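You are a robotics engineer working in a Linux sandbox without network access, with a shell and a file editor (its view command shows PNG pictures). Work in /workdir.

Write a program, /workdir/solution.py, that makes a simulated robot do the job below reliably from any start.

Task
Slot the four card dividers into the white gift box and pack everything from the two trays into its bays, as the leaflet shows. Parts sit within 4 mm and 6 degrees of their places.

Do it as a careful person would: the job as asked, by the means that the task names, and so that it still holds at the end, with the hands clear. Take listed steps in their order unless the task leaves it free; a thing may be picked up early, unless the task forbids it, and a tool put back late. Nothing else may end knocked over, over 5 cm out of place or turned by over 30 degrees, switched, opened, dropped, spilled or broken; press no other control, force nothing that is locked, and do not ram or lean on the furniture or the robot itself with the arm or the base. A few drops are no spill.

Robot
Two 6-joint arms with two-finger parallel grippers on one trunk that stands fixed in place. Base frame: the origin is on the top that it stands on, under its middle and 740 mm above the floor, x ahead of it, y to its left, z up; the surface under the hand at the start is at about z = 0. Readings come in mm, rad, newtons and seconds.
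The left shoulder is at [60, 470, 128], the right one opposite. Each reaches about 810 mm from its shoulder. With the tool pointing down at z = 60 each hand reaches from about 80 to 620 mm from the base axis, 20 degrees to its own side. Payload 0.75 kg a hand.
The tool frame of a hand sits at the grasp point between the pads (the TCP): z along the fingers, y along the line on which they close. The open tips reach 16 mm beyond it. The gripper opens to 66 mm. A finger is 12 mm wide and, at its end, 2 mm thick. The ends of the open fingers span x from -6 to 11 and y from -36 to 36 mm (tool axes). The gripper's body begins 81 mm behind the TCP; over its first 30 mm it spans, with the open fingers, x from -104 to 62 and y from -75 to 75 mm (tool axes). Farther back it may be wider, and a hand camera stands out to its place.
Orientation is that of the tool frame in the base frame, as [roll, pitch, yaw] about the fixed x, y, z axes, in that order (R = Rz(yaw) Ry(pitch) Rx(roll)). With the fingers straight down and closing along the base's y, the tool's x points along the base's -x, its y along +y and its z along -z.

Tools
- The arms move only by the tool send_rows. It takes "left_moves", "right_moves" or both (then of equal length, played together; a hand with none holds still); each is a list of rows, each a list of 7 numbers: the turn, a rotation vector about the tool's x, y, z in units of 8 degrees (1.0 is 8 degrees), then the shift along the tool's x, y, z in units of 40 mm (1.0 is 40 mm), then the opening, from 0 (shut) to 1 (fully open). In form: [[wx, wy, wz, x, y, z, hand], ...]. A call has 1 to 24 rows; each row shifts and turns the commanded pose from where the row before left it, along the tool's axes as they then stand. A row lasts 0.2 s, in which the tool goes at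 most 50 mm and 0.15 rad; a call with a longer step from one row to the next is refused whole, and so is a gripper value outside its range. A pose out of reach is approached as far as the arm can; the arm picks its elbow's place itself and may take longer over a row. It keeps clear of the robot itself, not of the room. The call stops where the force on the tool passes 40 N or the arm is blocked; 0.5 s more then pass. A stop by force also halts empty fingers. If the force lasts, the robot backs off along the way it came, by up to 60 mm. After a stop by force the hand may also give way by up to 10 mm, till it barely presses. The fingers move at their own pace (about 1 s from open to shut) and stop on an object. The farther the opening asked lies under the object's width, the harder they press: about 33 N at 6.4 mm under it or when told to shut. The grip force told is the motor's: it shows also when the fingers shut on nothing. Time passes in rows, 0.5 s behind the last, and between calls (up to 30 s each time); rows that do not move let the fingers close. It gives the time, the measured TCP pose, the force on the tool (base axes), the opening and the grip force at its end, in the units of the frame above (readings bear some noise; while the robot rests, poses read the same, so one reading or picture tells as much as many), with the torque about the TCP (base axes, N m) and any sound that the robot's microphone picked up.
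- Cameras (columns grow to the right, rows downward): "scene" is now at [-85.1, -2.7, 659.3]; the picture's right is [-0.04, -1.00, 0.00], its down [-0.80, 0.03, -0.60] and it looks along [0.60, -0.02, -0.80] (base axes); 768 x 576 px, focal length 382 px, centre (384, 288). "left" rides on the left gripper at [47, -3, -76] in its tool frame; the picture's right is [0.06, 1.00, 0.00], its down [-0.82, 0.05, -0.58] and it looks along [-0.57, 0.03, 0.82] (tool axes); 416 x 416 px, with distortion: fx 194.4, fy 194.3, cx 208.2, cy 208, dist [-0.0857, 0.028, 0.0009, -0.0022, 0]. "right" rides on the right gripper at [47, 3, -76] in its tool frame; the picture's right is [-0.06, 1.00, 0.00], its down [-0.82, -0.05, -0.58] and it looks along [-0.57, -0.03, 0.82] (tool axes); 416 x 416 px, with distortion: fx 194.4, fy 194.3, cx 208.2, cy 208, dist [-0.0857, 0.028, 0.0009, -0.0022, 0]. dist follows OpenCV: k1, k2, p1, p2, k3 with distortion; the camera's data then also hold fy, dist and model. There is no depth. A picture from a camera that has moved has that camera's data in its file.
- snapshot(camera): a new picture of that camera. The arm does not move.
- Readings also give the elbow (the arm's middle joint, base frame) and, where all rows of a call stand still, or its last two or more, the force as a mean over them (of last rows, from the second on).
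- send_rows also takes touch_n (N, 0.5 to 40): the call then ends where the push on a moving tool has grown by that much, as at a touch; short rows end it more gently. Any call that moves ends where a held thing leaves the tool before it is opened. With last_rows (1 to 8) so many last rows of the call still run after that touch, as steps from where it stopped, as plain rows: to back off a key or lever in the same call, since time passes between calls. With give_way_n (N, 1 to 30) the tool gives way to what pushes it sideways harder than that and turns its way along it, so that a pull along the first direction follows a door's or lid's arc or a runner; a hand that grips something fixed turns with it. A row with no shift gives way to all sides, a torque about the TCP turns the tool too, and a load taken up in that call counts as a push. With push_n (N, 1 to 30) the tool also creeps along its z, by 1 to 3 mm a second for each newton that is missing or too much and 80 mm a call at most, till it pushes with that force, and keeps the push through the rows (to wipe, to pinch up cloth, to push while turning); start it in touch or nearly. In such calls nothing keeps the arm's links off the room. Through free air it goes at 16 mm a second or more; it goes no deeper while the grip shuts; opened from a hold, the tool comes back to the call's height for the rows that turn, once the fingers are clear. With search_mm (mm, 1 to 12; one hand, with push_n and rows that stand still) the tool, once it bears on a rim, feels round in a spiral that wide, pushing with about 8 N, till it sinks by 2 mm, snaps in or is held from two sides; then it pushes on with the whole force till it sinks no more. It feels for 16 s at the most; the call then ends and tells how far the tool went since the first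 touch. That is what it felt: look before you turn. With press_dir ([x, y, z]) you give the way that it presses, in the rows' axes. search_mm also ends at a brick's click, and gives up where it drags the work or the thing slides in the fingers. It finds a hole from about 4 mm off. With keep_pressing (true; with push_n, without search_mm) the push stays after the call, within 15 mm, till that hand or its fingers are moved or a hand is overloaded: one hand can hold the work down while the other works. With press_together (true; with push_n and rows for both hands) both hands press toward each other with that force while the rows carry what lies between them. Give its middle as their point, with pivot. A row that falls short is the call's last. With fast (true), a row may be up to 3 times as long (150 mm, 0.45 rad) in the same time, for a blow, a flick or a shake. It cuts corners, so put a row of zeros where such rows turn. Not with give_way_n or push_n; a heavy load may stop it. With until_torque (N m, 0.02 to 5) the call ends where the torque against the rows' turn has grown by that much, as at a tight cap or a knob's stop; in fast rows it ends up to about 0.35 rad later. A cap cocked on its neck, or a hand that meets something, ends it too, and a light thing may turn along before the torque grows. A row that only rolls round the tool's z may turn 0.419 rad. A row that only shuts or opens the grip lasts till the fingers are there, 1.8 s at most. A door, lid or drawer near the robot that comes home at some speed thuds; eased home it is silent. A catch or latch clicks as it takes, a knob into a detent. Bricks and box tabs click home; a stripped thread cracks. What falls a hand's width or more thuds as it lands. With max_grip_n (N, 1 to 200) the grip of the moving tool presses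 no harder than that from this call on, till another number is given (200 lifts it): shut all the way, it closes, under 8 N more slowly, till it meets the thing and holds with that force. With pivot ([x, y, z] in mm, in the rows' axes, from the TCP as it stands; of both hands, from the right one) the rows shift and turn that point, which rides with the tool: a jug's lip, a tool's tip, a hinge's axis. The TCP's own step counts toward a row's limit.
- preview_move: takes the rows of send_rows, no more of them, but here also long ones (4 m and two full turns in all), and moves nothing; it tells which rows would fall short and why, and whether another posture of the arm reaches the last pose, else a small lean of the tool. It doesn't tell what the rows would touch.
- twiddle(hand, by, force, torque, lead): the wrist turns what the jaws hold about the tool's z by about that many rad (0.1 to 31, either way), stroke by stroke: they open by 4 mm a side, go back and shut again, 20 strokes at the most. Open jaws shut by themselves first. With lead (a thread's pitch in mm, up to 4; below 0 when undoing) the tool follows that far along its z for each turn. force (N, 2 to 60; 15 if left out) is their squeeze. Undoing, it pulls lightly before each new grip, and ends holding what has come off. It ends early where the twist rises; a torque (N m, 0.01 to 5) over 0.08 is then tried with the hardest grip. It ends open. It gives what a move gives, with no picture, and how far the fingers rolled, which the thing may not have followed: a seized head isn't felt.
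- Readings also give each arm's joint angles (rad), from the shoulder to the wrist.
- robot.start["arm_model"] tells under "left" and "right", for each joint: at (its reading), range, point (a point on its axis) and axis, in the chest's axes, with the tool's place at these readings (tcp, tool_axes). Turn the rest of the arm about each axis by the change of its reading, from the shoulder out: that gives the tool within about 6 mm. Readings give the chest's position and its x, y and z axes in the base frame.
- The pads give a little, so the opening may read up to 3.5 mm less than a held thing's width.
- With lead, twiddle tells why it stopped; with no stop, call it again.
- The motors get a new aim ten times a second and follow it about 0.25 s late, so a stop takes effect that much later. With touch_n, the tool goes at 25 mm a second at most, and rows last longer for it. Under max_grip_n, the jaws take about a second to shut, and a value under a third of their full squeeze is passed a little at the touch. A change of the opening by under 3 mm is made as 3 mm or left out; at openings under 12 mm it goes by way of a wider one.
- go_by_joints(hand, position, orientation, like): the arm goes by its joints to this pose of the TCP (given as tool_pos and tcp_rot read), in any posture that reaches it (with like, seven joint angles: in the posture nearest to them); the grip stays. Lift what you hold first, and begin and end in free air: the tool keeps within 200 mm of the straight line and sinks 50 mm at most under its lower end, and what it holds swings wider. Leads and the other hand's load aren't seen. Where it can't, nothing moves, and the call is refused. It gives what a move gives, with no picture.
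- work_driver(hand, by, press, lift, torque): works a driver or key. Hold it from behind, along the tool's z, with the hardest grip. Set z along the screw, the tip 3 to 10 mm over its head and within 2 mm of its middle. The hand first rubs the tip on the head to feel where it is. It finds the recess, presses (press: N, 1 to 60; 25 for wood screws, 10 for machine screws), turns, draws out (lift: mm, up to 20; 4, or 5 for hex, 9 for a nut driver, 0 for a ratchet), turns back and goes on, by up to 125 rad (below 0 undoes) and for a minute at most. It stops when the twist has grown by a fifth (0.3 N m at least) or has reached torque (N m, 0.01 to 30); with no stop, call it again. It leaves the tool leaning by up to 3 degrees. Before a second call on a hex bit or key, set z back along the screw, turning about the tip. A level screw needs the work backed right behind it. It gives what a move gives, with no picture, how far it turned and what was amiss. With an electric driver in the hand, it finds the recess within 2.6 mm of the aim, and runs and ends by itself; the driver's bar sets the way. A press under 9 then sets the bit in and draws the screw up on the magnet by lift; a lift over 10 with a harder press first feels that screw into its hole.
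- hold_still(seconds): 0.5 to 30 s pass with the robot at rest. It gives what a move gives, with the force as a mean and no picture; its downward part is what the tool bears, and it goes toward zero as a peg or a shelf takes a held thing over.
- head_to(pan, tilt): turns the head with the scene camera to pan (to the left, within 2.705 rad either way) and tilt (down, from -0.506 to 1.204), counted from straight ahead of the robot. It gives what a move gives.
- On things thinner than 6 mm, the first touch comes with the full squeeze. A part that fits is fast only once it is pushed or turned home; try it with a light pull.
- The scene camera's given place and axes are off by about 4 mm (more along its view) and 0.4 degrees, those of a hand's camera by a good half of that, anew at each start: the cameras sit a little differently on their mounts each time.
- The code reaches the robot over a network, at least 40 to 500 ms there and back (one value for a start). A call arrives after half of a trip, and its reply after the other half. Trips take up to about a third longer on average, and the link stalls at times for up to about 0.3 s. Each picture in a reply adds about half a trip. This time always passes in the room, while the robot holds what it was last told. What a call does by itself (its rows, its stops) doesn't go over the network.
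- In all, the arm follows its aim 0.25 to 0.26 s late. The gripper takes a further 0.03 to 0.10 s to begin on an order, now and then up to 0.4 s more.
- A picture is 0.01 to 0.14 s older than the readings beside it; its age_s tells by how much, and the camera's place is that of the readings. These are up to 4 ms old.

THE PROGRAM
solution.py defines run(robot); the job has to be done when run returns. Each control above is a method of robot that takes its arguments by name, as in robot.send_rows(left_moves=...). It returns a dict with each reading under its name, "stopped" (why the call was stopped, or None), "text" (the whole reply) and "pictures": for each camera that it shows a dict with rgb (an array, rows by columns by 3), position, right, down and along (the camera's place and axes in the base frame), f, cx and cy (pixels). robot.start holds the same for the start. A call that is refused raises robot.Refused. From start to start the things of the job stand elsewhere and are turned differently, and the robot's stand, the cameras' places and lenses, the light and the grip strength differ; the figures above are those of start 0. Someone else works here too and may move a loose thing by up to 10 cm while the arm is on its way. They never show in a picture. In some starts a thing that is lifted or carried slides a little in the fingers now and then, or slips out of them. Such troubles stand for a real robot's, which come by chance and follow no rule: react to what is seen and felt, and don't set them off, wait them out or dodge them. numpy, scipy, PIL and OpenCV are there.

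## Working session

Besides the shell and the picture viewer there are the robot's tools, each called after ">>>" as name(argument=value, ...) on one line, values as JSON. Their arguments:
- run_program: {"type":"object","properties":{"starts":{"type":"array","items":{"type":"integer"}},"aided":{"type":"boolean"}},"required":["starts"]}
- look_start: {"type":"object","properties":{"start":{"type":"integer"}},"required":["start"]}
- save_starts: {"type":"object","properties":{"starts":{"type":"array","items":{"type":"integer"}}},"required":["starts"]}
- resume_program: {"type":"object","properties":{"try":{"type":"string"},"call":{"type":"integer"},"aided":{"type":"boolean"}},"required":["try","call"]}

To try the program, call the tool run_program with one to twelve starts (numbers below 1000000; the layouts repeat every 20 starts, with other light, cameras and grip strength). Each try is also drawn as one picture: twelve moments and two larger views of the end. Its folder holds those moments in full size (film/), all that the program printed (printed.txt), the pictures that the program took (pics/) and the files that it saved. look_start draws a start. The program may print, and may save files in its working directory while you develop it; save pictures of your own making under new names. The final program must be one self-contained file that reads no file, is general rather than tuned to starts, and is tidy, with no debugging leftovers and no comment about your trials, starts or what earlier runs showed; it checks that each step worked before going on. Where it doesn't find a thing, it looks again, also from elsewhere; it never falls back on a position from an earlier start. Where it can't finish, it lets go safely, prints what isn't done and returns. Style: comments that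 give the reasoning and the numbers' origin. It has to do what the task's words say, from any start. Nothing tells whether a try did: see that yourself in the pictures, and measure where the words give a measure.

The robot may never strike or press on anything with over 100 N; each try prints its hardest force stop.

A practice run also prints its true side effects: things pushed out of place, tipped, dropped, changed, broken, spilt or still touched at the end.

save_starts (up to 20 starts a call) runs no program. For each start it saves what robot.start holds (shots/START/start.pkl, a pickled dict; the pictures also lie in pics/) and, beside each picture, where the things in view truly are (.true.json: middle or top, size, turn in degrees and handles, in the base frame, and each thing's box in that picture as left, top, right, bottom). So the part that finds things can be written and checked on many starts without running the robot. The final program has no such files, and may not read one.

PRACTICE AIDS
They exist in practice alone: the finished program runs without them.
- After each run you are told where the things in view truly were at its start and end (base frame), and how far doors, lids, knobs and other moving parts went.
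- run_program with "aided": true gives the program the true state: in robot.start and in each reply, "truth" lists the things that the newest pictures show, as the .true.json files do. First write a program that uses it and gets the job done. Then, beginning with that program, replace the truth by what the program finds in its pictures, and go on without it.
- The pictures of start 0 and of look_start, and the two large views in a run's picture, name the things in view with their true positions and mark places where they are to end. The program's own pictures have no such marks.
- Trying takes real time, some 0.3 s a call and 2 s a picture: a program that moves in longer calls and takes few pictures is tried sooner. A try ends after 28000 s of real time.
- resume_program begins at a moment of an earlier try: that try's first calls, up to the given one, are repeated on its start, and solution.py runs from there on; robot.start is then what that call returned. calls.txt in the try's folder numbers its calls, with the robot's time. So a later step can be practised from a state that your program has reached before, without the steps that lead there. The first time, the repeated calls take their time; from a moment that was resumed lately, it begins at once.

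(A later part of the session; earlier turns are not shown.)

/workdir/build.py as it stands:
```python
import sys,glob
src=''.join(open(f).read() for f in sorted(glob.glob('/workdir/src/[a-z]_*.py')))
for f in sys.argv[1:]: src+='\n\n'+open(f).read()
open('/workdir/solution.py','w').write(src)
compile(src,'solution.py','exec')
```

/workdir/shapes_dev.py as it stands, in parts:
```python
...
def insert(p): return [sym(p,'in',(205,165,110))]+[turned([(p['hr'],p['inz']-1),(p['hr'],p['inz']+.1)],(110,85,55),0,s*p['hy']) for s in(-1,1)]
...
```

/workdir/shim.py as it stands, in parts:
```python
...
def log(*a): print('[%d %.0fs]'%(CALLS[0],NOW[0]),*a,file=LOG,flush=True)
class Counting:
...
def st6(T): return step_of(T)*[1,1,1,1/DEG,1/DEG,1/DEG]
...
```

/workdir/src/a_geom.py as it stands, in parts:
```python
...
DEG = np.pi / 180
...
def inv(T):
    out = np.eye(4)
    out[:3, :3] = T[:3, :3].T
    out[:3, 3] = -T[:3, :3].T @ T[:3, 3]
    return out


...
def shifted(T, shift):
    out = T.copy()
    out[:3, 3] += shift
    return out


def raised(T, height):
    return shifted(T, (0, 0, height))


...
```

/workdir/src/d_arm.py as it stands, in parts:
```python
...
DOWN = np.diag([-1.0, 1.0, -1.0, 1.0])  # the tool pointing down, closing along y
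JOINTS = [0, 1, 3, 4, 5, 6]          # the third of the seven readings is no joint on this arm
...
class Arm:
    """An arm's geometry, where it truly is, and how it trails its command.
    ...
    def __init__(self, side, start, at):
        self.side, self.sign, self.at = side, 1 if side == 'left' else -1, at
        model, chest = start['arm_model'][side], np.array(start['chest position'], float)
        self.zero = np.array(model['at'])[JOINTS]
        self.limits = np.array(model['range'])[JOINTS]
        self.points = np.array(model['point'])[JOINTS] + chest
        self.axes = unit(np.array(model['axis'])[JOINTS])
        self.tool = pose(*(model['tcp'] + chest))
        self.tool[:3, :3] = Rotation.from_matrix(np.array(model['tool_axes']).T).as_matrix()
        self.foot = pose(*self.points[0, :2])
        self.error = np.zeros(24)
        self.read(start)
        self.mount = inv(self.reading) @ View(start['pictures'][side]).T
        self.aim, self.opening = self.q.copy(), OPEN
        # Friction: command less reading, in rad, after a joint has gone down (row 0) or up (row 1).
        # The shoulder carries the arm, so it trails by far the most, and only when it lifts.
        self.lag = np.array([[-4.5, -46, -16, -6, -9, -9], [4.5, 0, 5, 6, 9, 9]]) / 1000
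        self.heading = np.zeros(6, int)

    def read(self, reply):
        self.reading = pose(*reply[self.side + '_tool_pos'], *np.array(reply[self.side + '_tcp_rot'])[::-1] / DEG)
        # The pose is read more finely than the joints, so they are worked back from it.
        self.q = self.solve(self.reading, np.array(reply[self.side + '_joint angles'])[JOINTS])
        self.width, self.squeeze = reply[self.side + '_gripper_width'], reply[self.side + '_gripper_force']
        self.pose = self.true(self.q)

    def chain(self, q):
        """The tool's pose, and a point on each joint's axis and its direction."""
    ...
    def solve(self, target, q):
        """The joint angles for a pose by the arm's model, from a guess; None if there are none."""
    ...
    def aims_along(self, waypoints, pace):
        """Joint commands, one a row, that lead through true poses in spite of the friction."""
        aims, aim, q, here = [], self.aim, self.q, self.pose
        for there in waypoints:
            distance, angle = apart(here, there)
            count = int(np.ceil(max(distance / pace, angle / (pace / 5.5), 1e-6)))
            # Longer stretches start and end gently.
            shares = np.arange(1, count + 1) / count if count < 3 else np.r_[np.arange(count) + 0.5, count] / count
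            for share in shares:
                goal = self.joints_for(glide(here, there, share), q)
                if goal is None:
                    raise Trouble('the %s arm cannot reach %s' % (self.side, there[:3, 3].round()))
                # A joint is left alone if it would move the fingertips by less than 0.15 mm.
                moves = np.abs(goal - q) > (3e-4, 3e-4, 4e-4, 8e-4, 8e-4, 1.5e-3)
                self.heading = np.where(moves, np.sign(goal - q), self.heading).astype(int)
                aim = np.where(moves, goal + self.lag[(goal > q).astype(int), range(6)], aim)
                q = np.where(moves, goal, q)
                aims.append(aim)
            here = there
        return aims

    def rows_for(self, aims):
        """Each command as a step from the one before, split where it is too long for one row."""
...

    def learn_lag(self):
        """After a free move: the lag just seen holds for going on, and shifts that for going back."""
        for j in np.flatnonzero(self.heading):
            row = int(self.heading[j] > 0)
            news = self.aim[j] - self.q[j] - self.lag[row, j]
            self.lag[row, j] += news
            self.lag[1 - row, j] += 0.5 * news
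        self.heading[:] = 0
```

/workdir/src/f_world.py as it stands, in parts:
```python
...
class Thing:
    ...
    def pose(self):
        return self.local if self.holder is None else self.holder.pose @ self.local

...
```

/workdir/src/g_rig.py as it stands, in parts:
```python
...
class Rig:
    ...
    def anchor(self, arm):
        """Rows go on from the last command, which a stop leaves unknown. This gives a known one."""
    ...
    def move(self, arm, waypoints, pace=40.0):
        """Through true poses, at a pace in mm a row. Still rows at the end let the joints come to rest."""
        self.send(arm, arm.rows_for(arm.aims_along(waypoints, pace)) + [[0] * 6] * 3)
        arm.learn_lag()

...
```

```bash
cd /workdir && cat > an7.py <<'E'
import pickle,numpy as np,cv2
np.set_printoptions(precision=1,suppress=True,linewidth=200)
L=pickle.load(open('runs/011_start2/ramp.pkl','rb'))
W=np.full((2*280,6*230,3),255,np.uint8)
for k,side in enumerate(('left','right')):
    a0,q0,j0,T0=L[0][1][side]
    print(side,'zero',np.array([(e[side][1]-q0)*1000 for t,e in L if t=='zero'])[1:4].tolist().__len__(),np.abs([(e[side][1]-q0)*1000 for t,e in L if t=='zero']).max())
    for j in range(6):
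        S=[e[side] for t,e in L if t=='j%d'%j];sc=(10,1.8,5,5,5,5)[j];o=np.array([j*230+115,k*280+140])
        for g in range(-100,101,10):
            if abs(g*sc)<113: cv2.line(W,(int(o[0]+g*sc),o[1]-135),(int(o[0]+g*sc),o[1]+135),(225,225,225) if g else (0,0,0));cv2.line(W,(o[0]-112,int(o[1]-g*sc)),(o[0]+112,int(o[1]-g*sc)),(225,225,225) if g else (0,0,0))
        for idx,col in((1,(0,0,255)),(2,(255,0,0))):
            pts=np.array([[o[0]+(s[0][j]-a0[j])*1000*sc,o[1]-(s[idx][j]-q0[j])*1000*sc] for s in S]).astype(np.int32);cv2.polylines(W,[pts],False,col,1,cv2.LINE_AA)
        print(' others move sd',j,np.std(np.diff([s[2] for s in S],axis=0),0)*1000)
    for tag in('cyc20','cyc0','slow20','slow0'):
        X=np.array([(e[side][0]-e[side][1])*1000 for t,e in L if t==tag]);print(tag,X.mean(0),X[1:].std(0))
    if k==0:
        for t,e in L:
            if t=='z': print((e[side][0]-e[side][1])*1000,e[side][3][:3,3]-T0[:3,3])
cv2.imwrite('v/a.png',W)
E
rm -f v/a.png; python3 an7.py
```

```text
left zero 3 0.0
 others move sd 0 [1.2 0.4 0.6 0.  0.7 1.2]
 others move sd 1 [0.5 4.4 0.  1.  2.3 1.1]
 others move sd 2 [0.5 0.5 2.4 0.5 2.3 1. ]
 others move sd 3 [0.2 0.  0.5 2.5 0.5 1. ]
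 others move sd 4 [0.  0.3 0.  1.2 4.  0.4]
 others move sd 5 [0.  0.  0.3 0.  0.3 3.4]
cyc20 [  0.5 -27.7 -12.4   1.    1.3   0.5] [0.5 0.5 1.5 0.8 1.6 2.1]
cyc0 [  0.3 -10.2   6.1  -3.1  -6.2   4.9] [0.4 0.5 0.9 0.7 1.7 2.3]
slow20 [  1.  -27.4 -11.3   0.2   0.8  -2.4] [0.4 0.4 1.6 0.6 1.3 0.6]
slow0 [ 0.2 -9.9  3.3 -3.  -5.4  1.6] [0.3 0.3 1.9 0.9 0.9 1. ]
[  0.1 -12.3   0.3  -1.6  -0.2  -0.1] [ 0.2 -1.6 -1.7]
[  0.3 -14.3  -3.8  -2.1  -0.6  -0.5] [-0.5 -0.6 -1.8]
[  0.6 -16.   -8.2  -2.1   4.1  -1.1] [-0.6 -0.3 -1.8]
[  0.2 -18.1 -11.   -1.    0.2  -1.3] [-1.4  1.  -1.6]
[  0.1 -19.6 -11.6  -0.7   1.9  -4.1] [-1.3  0.8 -0.4]
[  1.1 -21.4  -9.7  -1.7  -0.4  -0.5] [-1.   0.9  1.3]
[  0.5 -23.1 -11.9   0.3   0.8  -2.3] [-1.1  1.2  2. ]
[  0.5 -24.9  -8.2   0.2  -1.1  -2. ] [-0.7  0.6  4.3]
[  1.2 -26.5  -9.2  -0.4  -1.2  -1.5] [-0.7  0.9  5.3]
[  1.2 -27.  -11.2   0.3   0.4  -2.1] [-0.7  1.1  6.5]
[  0.7 -28.   -9.3   0.2  -0.3  -1.4] [-0.6  0.6  8.6]
[  0.6 -29.8 -13.9   0.7   3.7  -2.7] [-0.8  0.9  8.5]
[  0.9 -32.3 -10.6   1.1  -1.6  -2.2] [-0.6  1.1 10.4]
[  0.6 -32.7 -12.6   1.3   0.9  -2.9] [-0.7  1.  11.6]
[  1.2 -34.7 -10.2  -0.   -1.3  -1.8] [-0.5  0.8 13.4]
[  1.2 -35.5 -10.7   0.   -0.   -2.1] [-0.4  0.6 14.9]
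[  1.3 -37.5  -9.6   0.2  -1.1  -0.1] [-0.2  0.5 16.4]
[  0.5 -38.4  -8.7   1.2  -1.   -3.2] [-0.1  0.1 18.3]
[  1.1 -38.8 -11.8   0.9   1.5  -1. ] [-0.1  0.4 19.2]
[  0.8 -38.7 -12.6   1.    2.1  -1.4] [-0.2  0.3 21. ]
[  0.7 -37.8  -7.1   0.7  -4.2  -0.6] [-0.2  0.2 21. ]
[  0.9 -37.2  -0.8  -0.2 -10.2   0.9] [ 0.  -0.1 21.1]
[  1.7 -35.6   3.4  -1.1  -5.5   2.7] [ 1.2 -1.6 21.1]
[  1.3 -35.    8.   -1.6  -8.5   3.1] [ 1.3 -2.2 20.7]
[  1.  -33.3   5.9  -1.5  -8.1   2.8] [ 0.9 -1.8 18.8]
[  1.2 -30.9   4.4  -1.8  -6.8   3.2] [ 0.8 -1.6 17.4]
[  1.  -30.4   3.7  -1.8  -6.6   3. ] [ 0.6 -1.5 15.4]
[  0.7 -29.5   4.4  -1.6  -6.8   2.9] [ 0.6 -1.6 14. ]
[  0.2 -27.3   4.1  -1.   -6.    2.4] [ 0.5 -1.7 12.9]
[  0.3 -26.3   6.1  -1.7  -8.2   3.2] [ 0.5 -1.8 11.9]
[  0.3 -23.6   4.5  -2.2  -4.7   3.5] [ 0.5 -2.  10.6]
[ -0.1 -22.9   8.   -2.4  -9.    3.7] [ 0.4 -2.2  9.9]
[  0.6 -22.2   4.9  -3.3  -5.1   2.5] [ 0.4 -2.   7.3]
[  0.7 -20.1   7.7  -3.8  -7.7   3.4] [ 0.5 -2.2  7. ]
[  0.6 -17.9   7.2  -5.1  -7.7   4.1] [ 0.2 -2.2  5.8]
[  1.1 -16.5   5.   -5.6  -5.9   4.7] [ 0.1 -1.9  3.7]
[  1.2 -14.7   4.6  -5.   -4.7   3.6] [ 0.3 -1.9  2.4]
[  0.7 -12.7   4.9  -4.4  -4.3   3.4] [ 0.3 -2.1  1.4]
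[  0.6 -10.7   2.   -4.3  -3.5   3.2] [-0.1 -1.6 -0.6]
[-0.1 -8.7  3.4 -3.1 -5.2  1.3] [-0.1 -1.7 -1.3]
right zero 3 0.0
 others move sd 0 [1.3 0.6 0.  1.4 0.5 2.2]
 others move sd 1 [0.5 4.  0.4 1.4 1.6 0.6]
 others move sd 2 [0.5 0.3 2.9 1.2 1.7 0.3]
 others move sd 3 [0.2 0.  0.  3.8 0.9 0.6]
 others move sd 4 [0.2 0.  0.2 1.2 4.9 0.9]
 others move sd 5 [0.2 0.  0.  0.6 0.8 2.4]
cyc20 [  1.  -25.3 -10.7  -1.8   1.5   1.3] [0.6 0.2 2.4 0.6 1.7 1.3]
cyc0 [ 0.3 -7.9  3.6 -4.9 -5.4  6.8] [0.4 0.4 1.9 0.7 1.3 0.9]
slow20 [  0.9 -25.5  -9.4  -1.    0.5   1.7] [0.4 0.5 0.7 0.4 0.6 1.1]
slow0 [ 0.2 -8.2  4.1 -5.  -6.4  7.9] [0.5 0.5 1.2 0.6 1.2 1.1]
```

View /workdir/v/a.png

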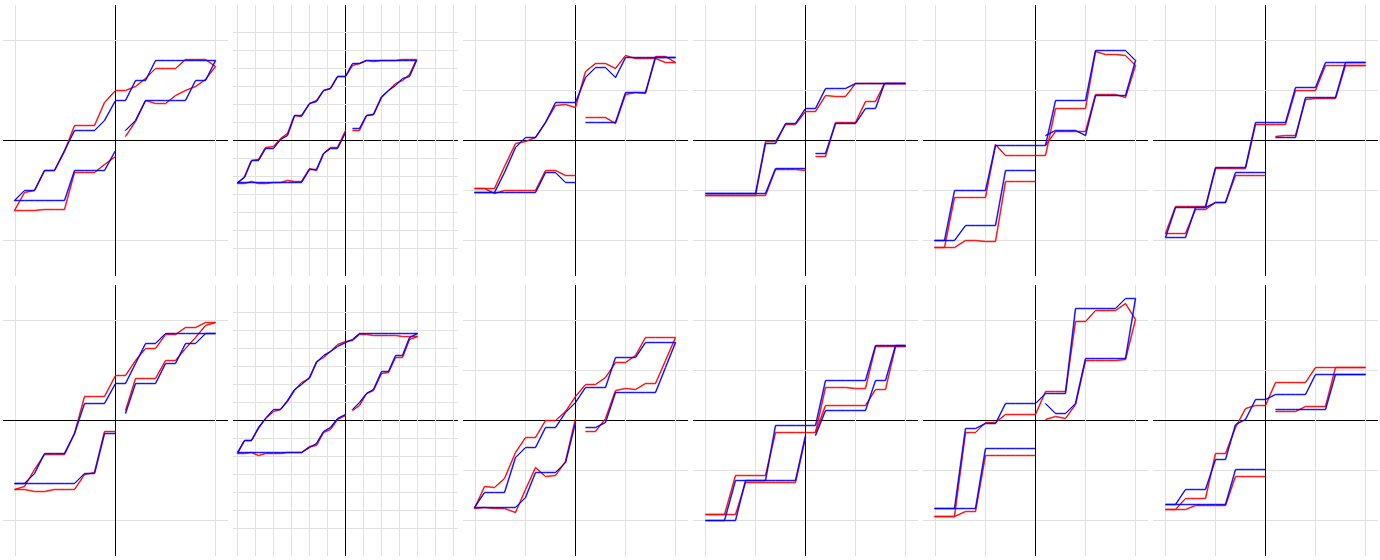

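```bash
cd /workdir && cat > x3.py <<'E'
def run(robot):
    rig=Rig(Counting(robot));L=[]
    for a in rig.arms: rig.anchor(a)
    P={'left':pose(330,130,125,0,-10)@DOWN,'right':pose(330,-130,125,0,-10)@DOWN}
    for a in rig.arms: rig.move(a,[raised(P[a.side],30),P[a.side]])
    base={a.side:a.aim.copy() for a in rig.arms}
    def go(tag,f):
        a=rig.arms[0];a.aim=f(a)[-1];T=a.chain(a.aim)[0]
        r=robot.go_by_joints(hand=a.side,position=T[:3,3].tolist(),orientation=Rotation.from_matrix(T[:3,:3]).as_euler('xyz').tolist(),like=np.insert(a.aim,2,0).tolist())
        log(tag,r['t'],r['stopped'])
        a=rig.arms[1]
        rows=a.rows_for(f(a));k=[0,0,0.025/(8*DEG),0,0,0]
        r=robot.send_rows(right_moves=[[*map(float,x),1.0] for x in rows+[k,[-v for v in k],[0]*6,[0]*6]]);rig.read(r)
        L.append((tag,{a.side:(a.aim.copy(),a.q.copy(),np.array(r[a.side+'_joint angles'])[JOINTS],a.reading.copy()) for a in rig.arms}))
    for i in range(4): go('zero',lambda a:[a.aim])
    for j in (0,2,3,4,5):
        amp=(1,4,2,2,2,2)[j]/1000
        for k in list(range(1,9))+list(range(7,-9,-1))+list(range(-7,1)):
            go('j%d'%j,lambda a:[base[a.side]+np.eye(6)[j]*k*amp])
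    for i in range(5):
        for z in (20,0):
            go('cyc%d'%z,lambda a:[a.solve(raised(a.chain(base[a.side])[0],z),a.q)])
    for z in list(range(3,31,3))+list(range(27,-1,-3)):
        go('z',lambda a:[a.solve(raised(a.chain(base[a.side])[0],z),a.q)])
    pickle.dump(L,open('ramp.pkl','wb'))
E
python3 build.py shim.py x3.py
```

```text
(no output)
```

>>> run_program(starts=[2])

```text
start 2: the program ran to its end; ended at 520 s after 392 calls; force stops 0; side effects: none; picture: runs/012_start2/film.png
truly, at the start (base frame, mm): white gift box middle [323.0, -42.0, 31.0], turned -90.0 degrees; short divider middle [433.0, 265.0, 22.0], turned -87.0 degrees; short divider middle [401.0, 263.0, 22.0], turned -87.0 degrees; short divider middle [369.0, 261.0, 22.0], turned -87.0 degrees; long divider middle [465.0, 266.0, 22.0], turned -87.0 degrees; bottle insert middle [255.0, 168.0, 19.0], turned -87.0 degrees; gift bottle middle [252.0, -422.0, 46.0], turned -91.0 degrees; gift bottle middle [251.0, -482.0, 46.0], turned -91.0 degrees; spare battery middle [272.0, 365.0, 36.0], turned -87.0 degrees; travel charger middle [313.0, 251.0, 16.0], turned -87.0 degrees; cream gift tube middle [425.0, -272.0, 18.0], turned -91.0 degrees; spare battery middle [275.0, 307.0, 36.0], turned -87.0 degrees; travel charger middle [249.0, 248.0, 16.0], turned -87.0 degrees; cream gift tube middle [424.0, -336.0, 18.0], turned -91.0 degrees; coiled cable middle [321.0, 171.0, 13.0], turned 3.0 degrees; tea carton middle [323.0, -453.0, 19.0], turned -1.0 degrees
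truly, at the end (base frame, mm): white gift box middle [323.0, -42.0, 31.0], turned -90.0 degrees; short divider middle [433.0, 265.0, 22.0], turned -87.0 degrees; short divider middle [401.0, 263.0, 22.0], turned -87.0 degrees; short divider middle [369.0, 261.0, 22.0], turned -87.0 degrees; long divider middle [465.0, 266.0, 22.0], turned -87.0 degrees; bottle insert middle [255.0, 168.0, 19.0], turned -87.0 degrees; gift bottle middle [252.0, -422.0, 46.0], turned -91.0 degrees; gift bottle middle [251.0, -482.0, 46.0], turned -91.0 degrees; spare battery middle [272.0, 365.0, 36.0], turned -87.0 degrees; travel charger middle [313.0, 251.0, 16.0], turned -87.0 degrees; cream gift tube middle [425.0, -272.0, 18.0], turned -91.0 degrees; spare battery middle [275.0, 307.0, 36.0], turned -87.0 degrees; travel charger middle [249.0, 248.0, 16.0], turned -87.0 degrees; cream gift tube middle [424.0, -336.0, 18.0], turned -91.0 degrees; coiled cable middle [321.0, 171.0, 13.0], turned 3.0 degrees; tea carton middle [323.0, -453.0, 19.0], turned -1.0 degrees
```

```bash
cd /workdir && sed -i 's/011_start2/012_start2/; s/    for j in range(6):/    for j in (0,2,3,4,5):/; s/,.slow20.,.slow0.//; s/    if k==0:/    if 1:/' an7.py; rm -f v/a.png; python3 an7.py
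```

```text
left zero 3 0.3018553233078425
 others move sd 0 [1.2 0.  0.4 0.  0.5 1.6]
 others move sd 2 [0.4 0.  2.4 1.5 2.2 2.3]
 others move sd 3 [0.  0.  0.7 3.5 1.9 1.8]
 others move sd 4 [0.  0.  0.  1.1 2.7 0. ]
 others move sd 5 [0.  0.  0.  0.5 1.2 3.8]
cyc20 [ -0.8 -25.1 -13.5   5.    1.1  -6.6] [0.1 0.3 1.3 0.5 1.1 0.8]
cyc0 [-1.  -8.1  2.2  1.4 -5.2 -2.4] [0.3 0.6 0.5 0.5 0.6 0.5]
[ -1.3 -10.9  -5.1   2.4   1.9  -4.5] [ 0.  -0.2 -0.7]
[ -0.3 -13.7 -11.2   0.7   2.6  -4.1] [-0.8  1.2 -0.8]
[ -0.9 -15.9 -16.3   3.6   4.   -6.9] [-1.2  2.2 -0.2]
[ -0.6 -18.5 -15.5   4.    1.6  -5.7] [-1.1  2.5  1.9]
[ -0.6 -21.7 -15.    4.8   3.2  -7.5] [-0.7  2.1  3.7]
[ -0.5 -23.8 -13.5   4.1   1.1  -7.2] [-0.7  2.   6.2]
[ -0.1 -26.9 -14.7   4.5   1.3  -5.4] [-0.6  2.3  7.5]
[ -0.1 -28.3 -13.8   4.5   1.8  -4.3] [-0.3  1.9 10.2]
[ -0.3 -29.3 -16.    4.3   3.6  -4.9] [-0.5  1.9 12.1]
[ -0.2 -31.7 -15.9   5.5   4.3  -5.5] [-0.1  1.8 14.1]
[ -0.2 -29.7  -8.5   5.1  -5.   -4. ] [-0.1  1.8 14.1]
[ -0.3 -28.2   0.1   3.3  -7.5  -2.1] [ 0.6  0.2 14.3]
[ -0.9 -25.7   0.9   1.1  -3.8  -1.6] [ 0.5 -0.9 12.6]
[ -0.3 -23.7   1.9  -0.3  -4.7   1.9] [ 0.5 -0.9 10.7]
[  0.  -21.2   2.3  -1.3  -4.5   2.9] [ 0.5 -1.   8.9]
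[ -0.5 -18.    1.6  -0.8  -4.3   2.6] [ 0.3 -0.9  7.1]
[ -0.7 -16.5   3.3  -2.1  -5.8   3.3] [ 0.1 -1.2  5.2]
[ -0.7 -12.9   2.   -2.1  -4.5   3.6] [ 0.  -1.1  3.4]
[ -0.7 -11.    4.7  -2.6  -4.8   2.5] [ 0.3 -1.7  2. ]
[-0.8 -7.7  4.2 -3.3 -6.8  1.9] [-0.1 -1.3  0.2]
right zero 3 6.020631373043539
 others move sd 0 [1.2 0.  0.4 2.1 1.7 4.2]
 others move sd 2 [0.8 0.  3.1 3.4 2.1 6. ]
 others move sd 3 [0.2 0.  0.4 3.  2.3 2.8]
 others move sd 4 [0.4 0.  0.  1.7 2.7 2.5]
 others move sd 5 [0.2 0.  0.  1.7 2.1 3.3]
cyc20 [ -0.  -25.2 -13.4  -1.1   2.3  -5.6] [0.4 0.2 4.1 1.1 4.  3.7]
cyc0 [-0.2 -8.1 -0.5 -1.4 -1.6 -4.5] [0.6 0.4 2.7 1.6 3.8 0.9]
[ -0.1 -10.5  -4.    0.6   2.9  -9.4] [0.  0.2 0.4]
[ -0.5 -13.3 -10.9  -0.1   4.9  -3.9] [-1.1 -0.9  0.1]
[ -0.5 -15.8 -10.9  -0.6   0.8  -6. ] [-1.6 -1.5  1.9]
[  0.9 -18.9 -12.6  -3.6   2.8  -4.2] [-1.6 -1.6  3. ]
[  0.9 -22.1 -10.9  -2.9  -0.3   0.4] [-1.5 -1.7  5.1]
[  0.8 -24.4 -10.3  -2.3  -1.4  -3.2] [-1.4 -1.7  7.3]
[  0.8 -26.6 -12.1  -3.1   0.1  -7.5] [-1.6 -1.7  8.8]
[  1.4 -28.8 -11.1  -5.3   1.3   0.8] [-1.4 -1.1 11.1]
[  2.  -29.8 -15.   -1.8   4.7  -6.6] [-0.8 -1.8 12.6]
[ -0.7 -31.7 -13.4   1.    0.5  -9.3] [-1.4 -1.6 15.3]
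[ -0.9 -30.3  -4.7  -2.7  -2.2  -1.8] [-1.1  0.2 15.4]
[ -0.7 -27.9  -0.6  -3.   -3.3  -3.7] [-0.6  0.8 14.7]
[ -0.1 -25.8  -0.4  -3.1   0.1  -4.8] [-0.1  1.2 12.7]
[ -0.  -23.9   0.1  -1.5  -0.9  -2.9] [ 0.1  0.9 10.7]
[ -0.7 -21.7   0.6   0.3  -2.9  -5.8] [0.  0.6 8.8]
[ -0.2 -18.9  -1.9   0.1  -0.9  -5.2] [-0.1  0.2  6.3]
[  0.1 -16.7   1.9  -1.4  -5.1  -3.5] [-0.1  0.4  5.3]
[ -0.4 -13.9  -2.8  -3.2  -0.2  -0.6] [-0.8  0.4  2.1]
[ -0.2 -11.9  -0.7  -2.9  -1.4  -4.9] [-0.5  0.6  0.6]
[-1.1 -7.5 -2.7 -1.4  1.4 -7. ] [-0.6  0.7 -1. ]
```

View /workdir/v/a.png

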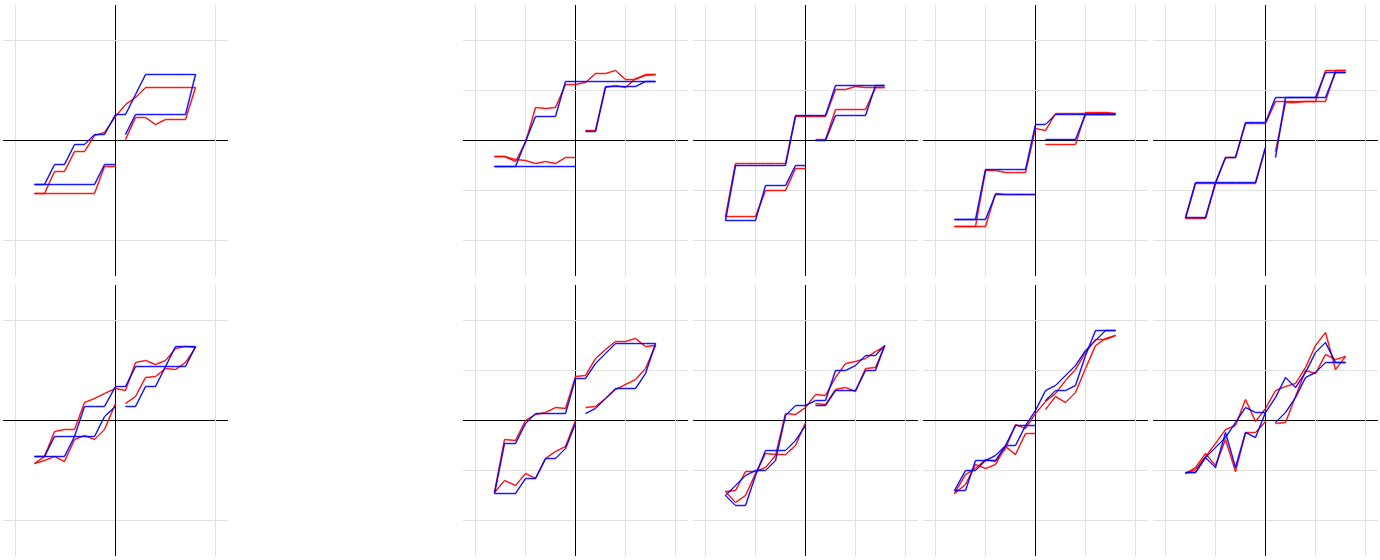

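```bash
cd /workdir && python3 - <<'E'
p='/workdir/src/d_arm.py';s=open(p).read()
i=s.index("        # Friction: command less reading");j=s.index("    def read(")
s=s[:i]+'''        # Friction: a joint trails its command by `sag`, plus or minus `stick` by the way it last went
        # (`heading`, -1 to 1). In rad, measured with small steps. The shoulder carries the arm's weight.
        self.sag = np.array([0, -22, -4.5, 0, -1.5, 0]) / 1000
        self.stick = np.array([2.5, 20, 7.5, 2.5, 3, 3]) / 1000
        self.heading = np.zeros(6)

'''+s[j:]
i=s.index("                # A joint is left alone");j=s.index("            here = there")
s=s[:i]+'''                turn = np.clip((goal - q) / self.soft, -1, 1)
                self.heading += np.abs(turn) * (np.sign(turn) - self.heading)
                aims.append(goal + self.sag + self.stick * self.heading)
                q = goal
'''+s[j:]
s=s.replace("aims, aim, q, here = [], self.aim, self.q, self.pose","aims, q, here = [], self.q, self.pose")
i=s.index("    def learn_lag")
s=s[:i]+'''    def learn_lag(self):
        """After a free move, take in a part of the lag that was not foreseen; much of it is chance."""
        news = np.clip(self.aim - self.q - self.sag - self.stick * self.heading, -0.012, 0.012)
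        share = np.array([0, 0.5, 0, 0, 0, 0]) * np.abs(self.heading)
        self.sag += self.gain * (1 - share) * news
        self.stick += self.gain * share * news * np.sign(self.heading)

    gain, soft = 0.5, np.array([2, 2, 3, 4, 4, 4]) / 1000
'''
open(p,'w').write(s)
E
cat > x4.py <<'E'
def run(robot):
    rig=Rig(Counting(robot));L=[]
    for a in rig.arms: rig.anchor(a)
    rng=np.random.default_rng(0);soft0=Arm.soft.copy()
    for rep in range(3):
      for vi,(gain,soft,step,nrow) in enumerate(((0.5,1,4,1),(0.3,1,4,1),(0.8,1,4,1),(0.5,3,4,1),(0.5,0.3,4,1),(0.5,1,4,3),(0.5,1,8,2),(0.5,1,2,1))):
        Arm.gain=gain;Arm.soft=soft0*soft
        G={a.side:pose(rng.uniform(120,150),a.sign*rng.uniform(150,170),40,*((0,-10),(-a.sign*90,-10),(0,0))[rep])@DOWN for a in rig.arms}
        G={a.side:shifted(G[a.side],[200+30*rep,-a.sign*20,85]) for a in rig.arms}
        def go(h,pace):
            rows={a.side:a.rows_for(a.aims_along([raised(G[a.side],x) for x in h],pace)) for a in rig.arms};n=max(map(len,rows.values()))+2
            for k in range(0,n,24):
                r=robot.send_rows(**{s+'_moves':[[*map(float,x),1.0] for x in (v+[[0]*6]*(n-len(v)))[k:k+24]] for s,v in rows.items()})
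            for a in rig.arms: a.read(r);a.learn_lag()
        go([85,50],40)
        for k,h in enumerate(np.arange(50-step,50-step*11,-step) if step<8 else np.arange(42,-10,-8)):
            go([h],step/nrow*1.3)
            for a in rig.arms: L.append((rep,vi,k,a.side,st6(inv(raised(G[a.side],h))@a.pose),a.aim-a.q,a.heading.copy(),a.sag.copy(),a.stick.copy()))
    pickle.dump(L,open('ramp.pkl','wb'))
E
python3 build.py shim.py x4.py
```

```text
(no output)
```

>>> run_program(starts=[2])

```text
start 2: the program ran to its end; ended at 394 s after 257 calls; force stops 0; side effects: none; picture: runs/013_start2/film.png
truly, at the start (base frame, mm): white gift box middle [323.0, -42.0, 31.0], turned -90.0 degrees; short divider middle [433.0, 265.0, 22.0], turned -87.0 degrees; short divider middle [401.0, 263.0, 22.0], turned -87.0 degrees; short divider middle [369.0, 261.0, 22.0], turned -87.0 degrees; long divider middle [465.0, 266.0, 22.0], turned -87.0 degrees; bottle insert middle [255.0, 168.0, 19.0], turned -87.0 degrees; gift bottle middle [252.0, -422.0, 46.0], turned -91.0 degrees; gift bottle middle [251.0, -482.0, 46.0], turned -91.0 degrees; spare battery middle [272.0, 365.0, 36.0], turned -87.0 degrees; travel charger middle [313.0, 251.0, 16.0], turned -87.0 degrees; cream gift tube middle [425.0, -272.0, 18.0], turned -91.0 degrees; spare battery middle [275.0, 307.0, 36.0], turned -87.0 degrees; travel charger middle [249.0, 248.0, 16.0], turned -87.0 degrees; cream gift tube middle [424.0, -336.0, 18.0], turned -91.0 degrees; coiled cable middle [321.0, 171.0, 13.0], turned 3.0 degrees; tea carton middle [323.0, -453.0, 19.0], turned -1.0 degrees
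truly, at the end (base frame, mm): white gift box middle [323.0, -42.0, 31.0], turned -90.0 degrees; short divider middle [433.0, 265.0, 22.0], turned -87.0 degrees; short divider middle [401.0, 263.0, 22.0], turned -87.0 degrees; short divider middle [369.0, 261.0, 22.0], turned -87.0 degrees; long divider middle [465.0, 266.0, 22.0], turned -87.0 degrees; bottle insert middle [255.0, 168.0, 19.0], turned -87.0 degrees; gift bottle middle [252.0, -422.0, 46.0], turned -91.0 degrees; gift bottle middle [251.0, -482.0, 46.0], turned -91.0 degrees; spare battery middle [272.0, 365.0, 36.0], turned -87.0 degrees; travel charger middle [313.0, 251.0, 16.0], turned -87.0 degrees; cream gift tube middle [425.0, -272.0, 18.0], turned -91.0 degrees; spare battery middle [275.0, 307.0, 36.0], turned -87.0 degrees; travel charger middle [249.0, 248.0, 16.0], turned -87.0 degrees; cream gift tube middle [424.0, -336.0, 18.0], turned -91.0 degrees; coiled cable middle [321.0, 171.0, 13.0], turned 3.0 degrees; tea carton middle [323.0, -453.0, 19.0], turned -1.0 degrees
```

```bash
cd /workdir && cat > an8.py <<'E'
import pickle,numpy as np,sys
np.set_printoptions(precision=2,suppress=True,linewidth=200)
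L=pickle.load(open(sys.argv[1]+'/ramp.pkl','rb'))
for vi in sorted({l[1] for l in L}):
    for ks in((0,0),(1,2),(3,99)):
        E=np.array([l[4] for l in L if l[1]==vi and ks[0]<=l[2]<=ks[1]])
        end=np.abs(E[:,1]-np.radians(E[:,3])*20)+np.abs(np.radians(E[:,5])*91)
        print(vi,ks,'rms',np.sqrt((E**2).mean(0)),'end lateral rms %.2f p90 %.2f'%(np.sqrt((end**2).mean()),np.percentile(end,90)))
for l in L:
    if l[0]==1 and l[1]==0 and l[3]=='left': print(l[4],l[5]*1000,l[6])
print(L[-1][7:],L[-2][7:])
E
python3 an8.py runs/013_start2
```

```text
0 (0, 0) rms [0.19 0.28 1.13 0.14 0.08 0.16] end lateral rms 0.53 p90 0.74
0 (1, 2) rms [0.32 0.55 0.64 0.09 0.12 0.14] end lateral rms 0.73 p90 0.97
0 (3, 99) rms [0.47 0.46 0.83 0.16 0.12 0.18] end lateral rms 0.71 p90 1.14
1 (0, 0) rms [0.4  0.44 0.46 0.11 0.1  0.1 ] end lateral rms 0.55 p90 0.70
1 (1, 2) rms [0.3  0.38 1.11 0.07 0.09 0.15] end lateral rms 0.56 p90 0.85
1 (3, 99) rms [0.45 0.42 1.05 0.12 0.11 0.12] end lateral rms 0.57 p90 0.81
2 (0, 0) rms [0.55 0.4  0.99 0.06 0.15 0.18] end lateral rms 0.64 p90 0.95
2 (1, 2) rms [0.25 0.46 1.26 0.14 0.17 0.16] end lateral rms 0.73 p90 1.16
2 (3, 99) rms [0.36 0.42 0.73 0.18 0.14 0.17] end lateral rms 0.70 p90 1.13
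3 (0, 0) rms [0.32 0.41 0.41 0.12 0.16 0.22] end lateral rms 0.71 p90 0.89
3 (1, 2) rms [0.45 0.32 1.06 0.14 0.14 0.15] end lateral rms 0.53 p90 0.79
3 (3, 99) rms [0.43 0.38 0.85 0.15 0.13 0.17] end lateral rms 0.64 p90 0.86
4 (0, 0) rms [0.41 0.27 1.09 0.18 0.18 0.18] end lateral rms 0.52 p90 0.69
4 (1, 2) rms [0.43 0.54 1.15 0.16 0.09 0.09] end lateral rms 0.67 p90 0.97
4 (3, 99) rms [0.37 0.42 0.75 0.11 0.11 0.14] end lateral rms 0.60 p90 0.86
5 (0, 0) rms [0.28 0.44 1.02 0.13 0.15 0.2 ] end lateral rms 0.76 p90 1.07
5 (1, 2) rms [0.55 0.44 0.77 0.12 0.1  0.1 ] end lateral rms 0.58 p90 0.76
5 (3, 99) rms [0.45 0.36 0.8  0.13 0.12 0.14] end lateral rms 0.54 p90 0.64
6 (0, 0) rms [0.55 0.51 0.37 0.13 0.16 0.14] end lateral rms 0.67 p90 0.90
6 (1, 2) rms [0.46 0.41 0.74 0.17 0.13 0.14] end lateral rms 0.63 p90 0.83
6 (3, 99) rms [0.39 0.52 0.72 0.13 0.1  0.17] end lateral rms 0.74 p90 1.10
7 (0, 0) rms [0.64 0.41 1.27 0.22 0.16 0.12] end lateral rms 0.55 p90 0.76
7 (1, 2) rms [0.38 0.28 0.91 0.06 0.1  0.11] end lateral rms 0.42 p90 0.70
7 (3, 99) rms [0.42 0.46 0.85 0.13 0.12 0.15] end lateral rms 0.66 p90 1.03
[ 0.03 -0.45 -0.21  0.29 -0.03  0.16] [-0.72 -3.22  3.2  -1.79 -8.58  0.35] [-0.63  1.    1.    1.   -1.   -1.  ]
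[ 0.27  0.55 -0.05  0.    0.09  0.21] [ 2.06 -4.15  4.37 -3.23 -8.24  6.99] [ 0.37  1.    1.   -0.8  -1.    0.61]
[ 0.07 -0.05 -0.01  0.    0.09  0.21] [ 1.85 -3.88  4.08 -0.85 -8.65  8.51] [ 0.65  1.    1.   -0.12 -1.    0.86]
[ 0.17  0.55  0.58 -0.24 -0.08 -0.18] [ 1.26 -2.59 -0.03  1.46 -1.33  3.96] [ 0.27  1.    1.    0.35 -1.    0.9 ]
[ 0.02  0.05 -0.31 -0.06  0.09 -0.12] [ 0.66 -3.09  2.99  3.51 -6.07 -3.71] [ 0.31  1.    1.    0.72 -1.   -1.  ]
[ 0.28 -0.05  0.05  0.09  0.26 -0.01] [ -0.71  -5.1    5.4    5.48 -10.5   -3.67] [-0.11  1.    1.    0.9  -1.   -1.  ]
[ 0.34  0.15  0.35 -0.21 -0.03 -0.01] [-1.45 -2.25 -0.14  6.61 -2.73 -3.83] [-0.39  1.    1.    0.98 -1.   -1.  ]
[-0.58 -0.15 -0.81 -0.05 -0.08 -0.12] [-2.32 -2.14  3.32  5.19 -6.11 -6.42] [-0.5   1.    1.    0.99 -1.   -1.  ]
[-0.01 -0.15  0.1  -0.03 -0.08 -0.01] [-2.38 -1.64  0.64  4.48 -3.47 -4.6 ] [-0.69  1.    1.    0.99 -1.   -1.  ]
[ 0.54 -0.15 -0.2  -0.03 -0.03 -0.01] [-1.6  -0.04 -1.1   4.43 -3.44 -4.08] [-0.66  1.    1.    0.86 -1.   -1.  ]
(array([-0.  , -0.03, -0.  , -0.  , -0.  , -0.  ]), array([0.  , 0.02, 0.01, 0.  , 0.  , 0.  ])) (array([-0.  , -0.02, -0.01,  0.  , -0.  , -0.  ]), array([0.  , 0.02, 0.01, 0.  , 0.  , 0.  ]))
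```

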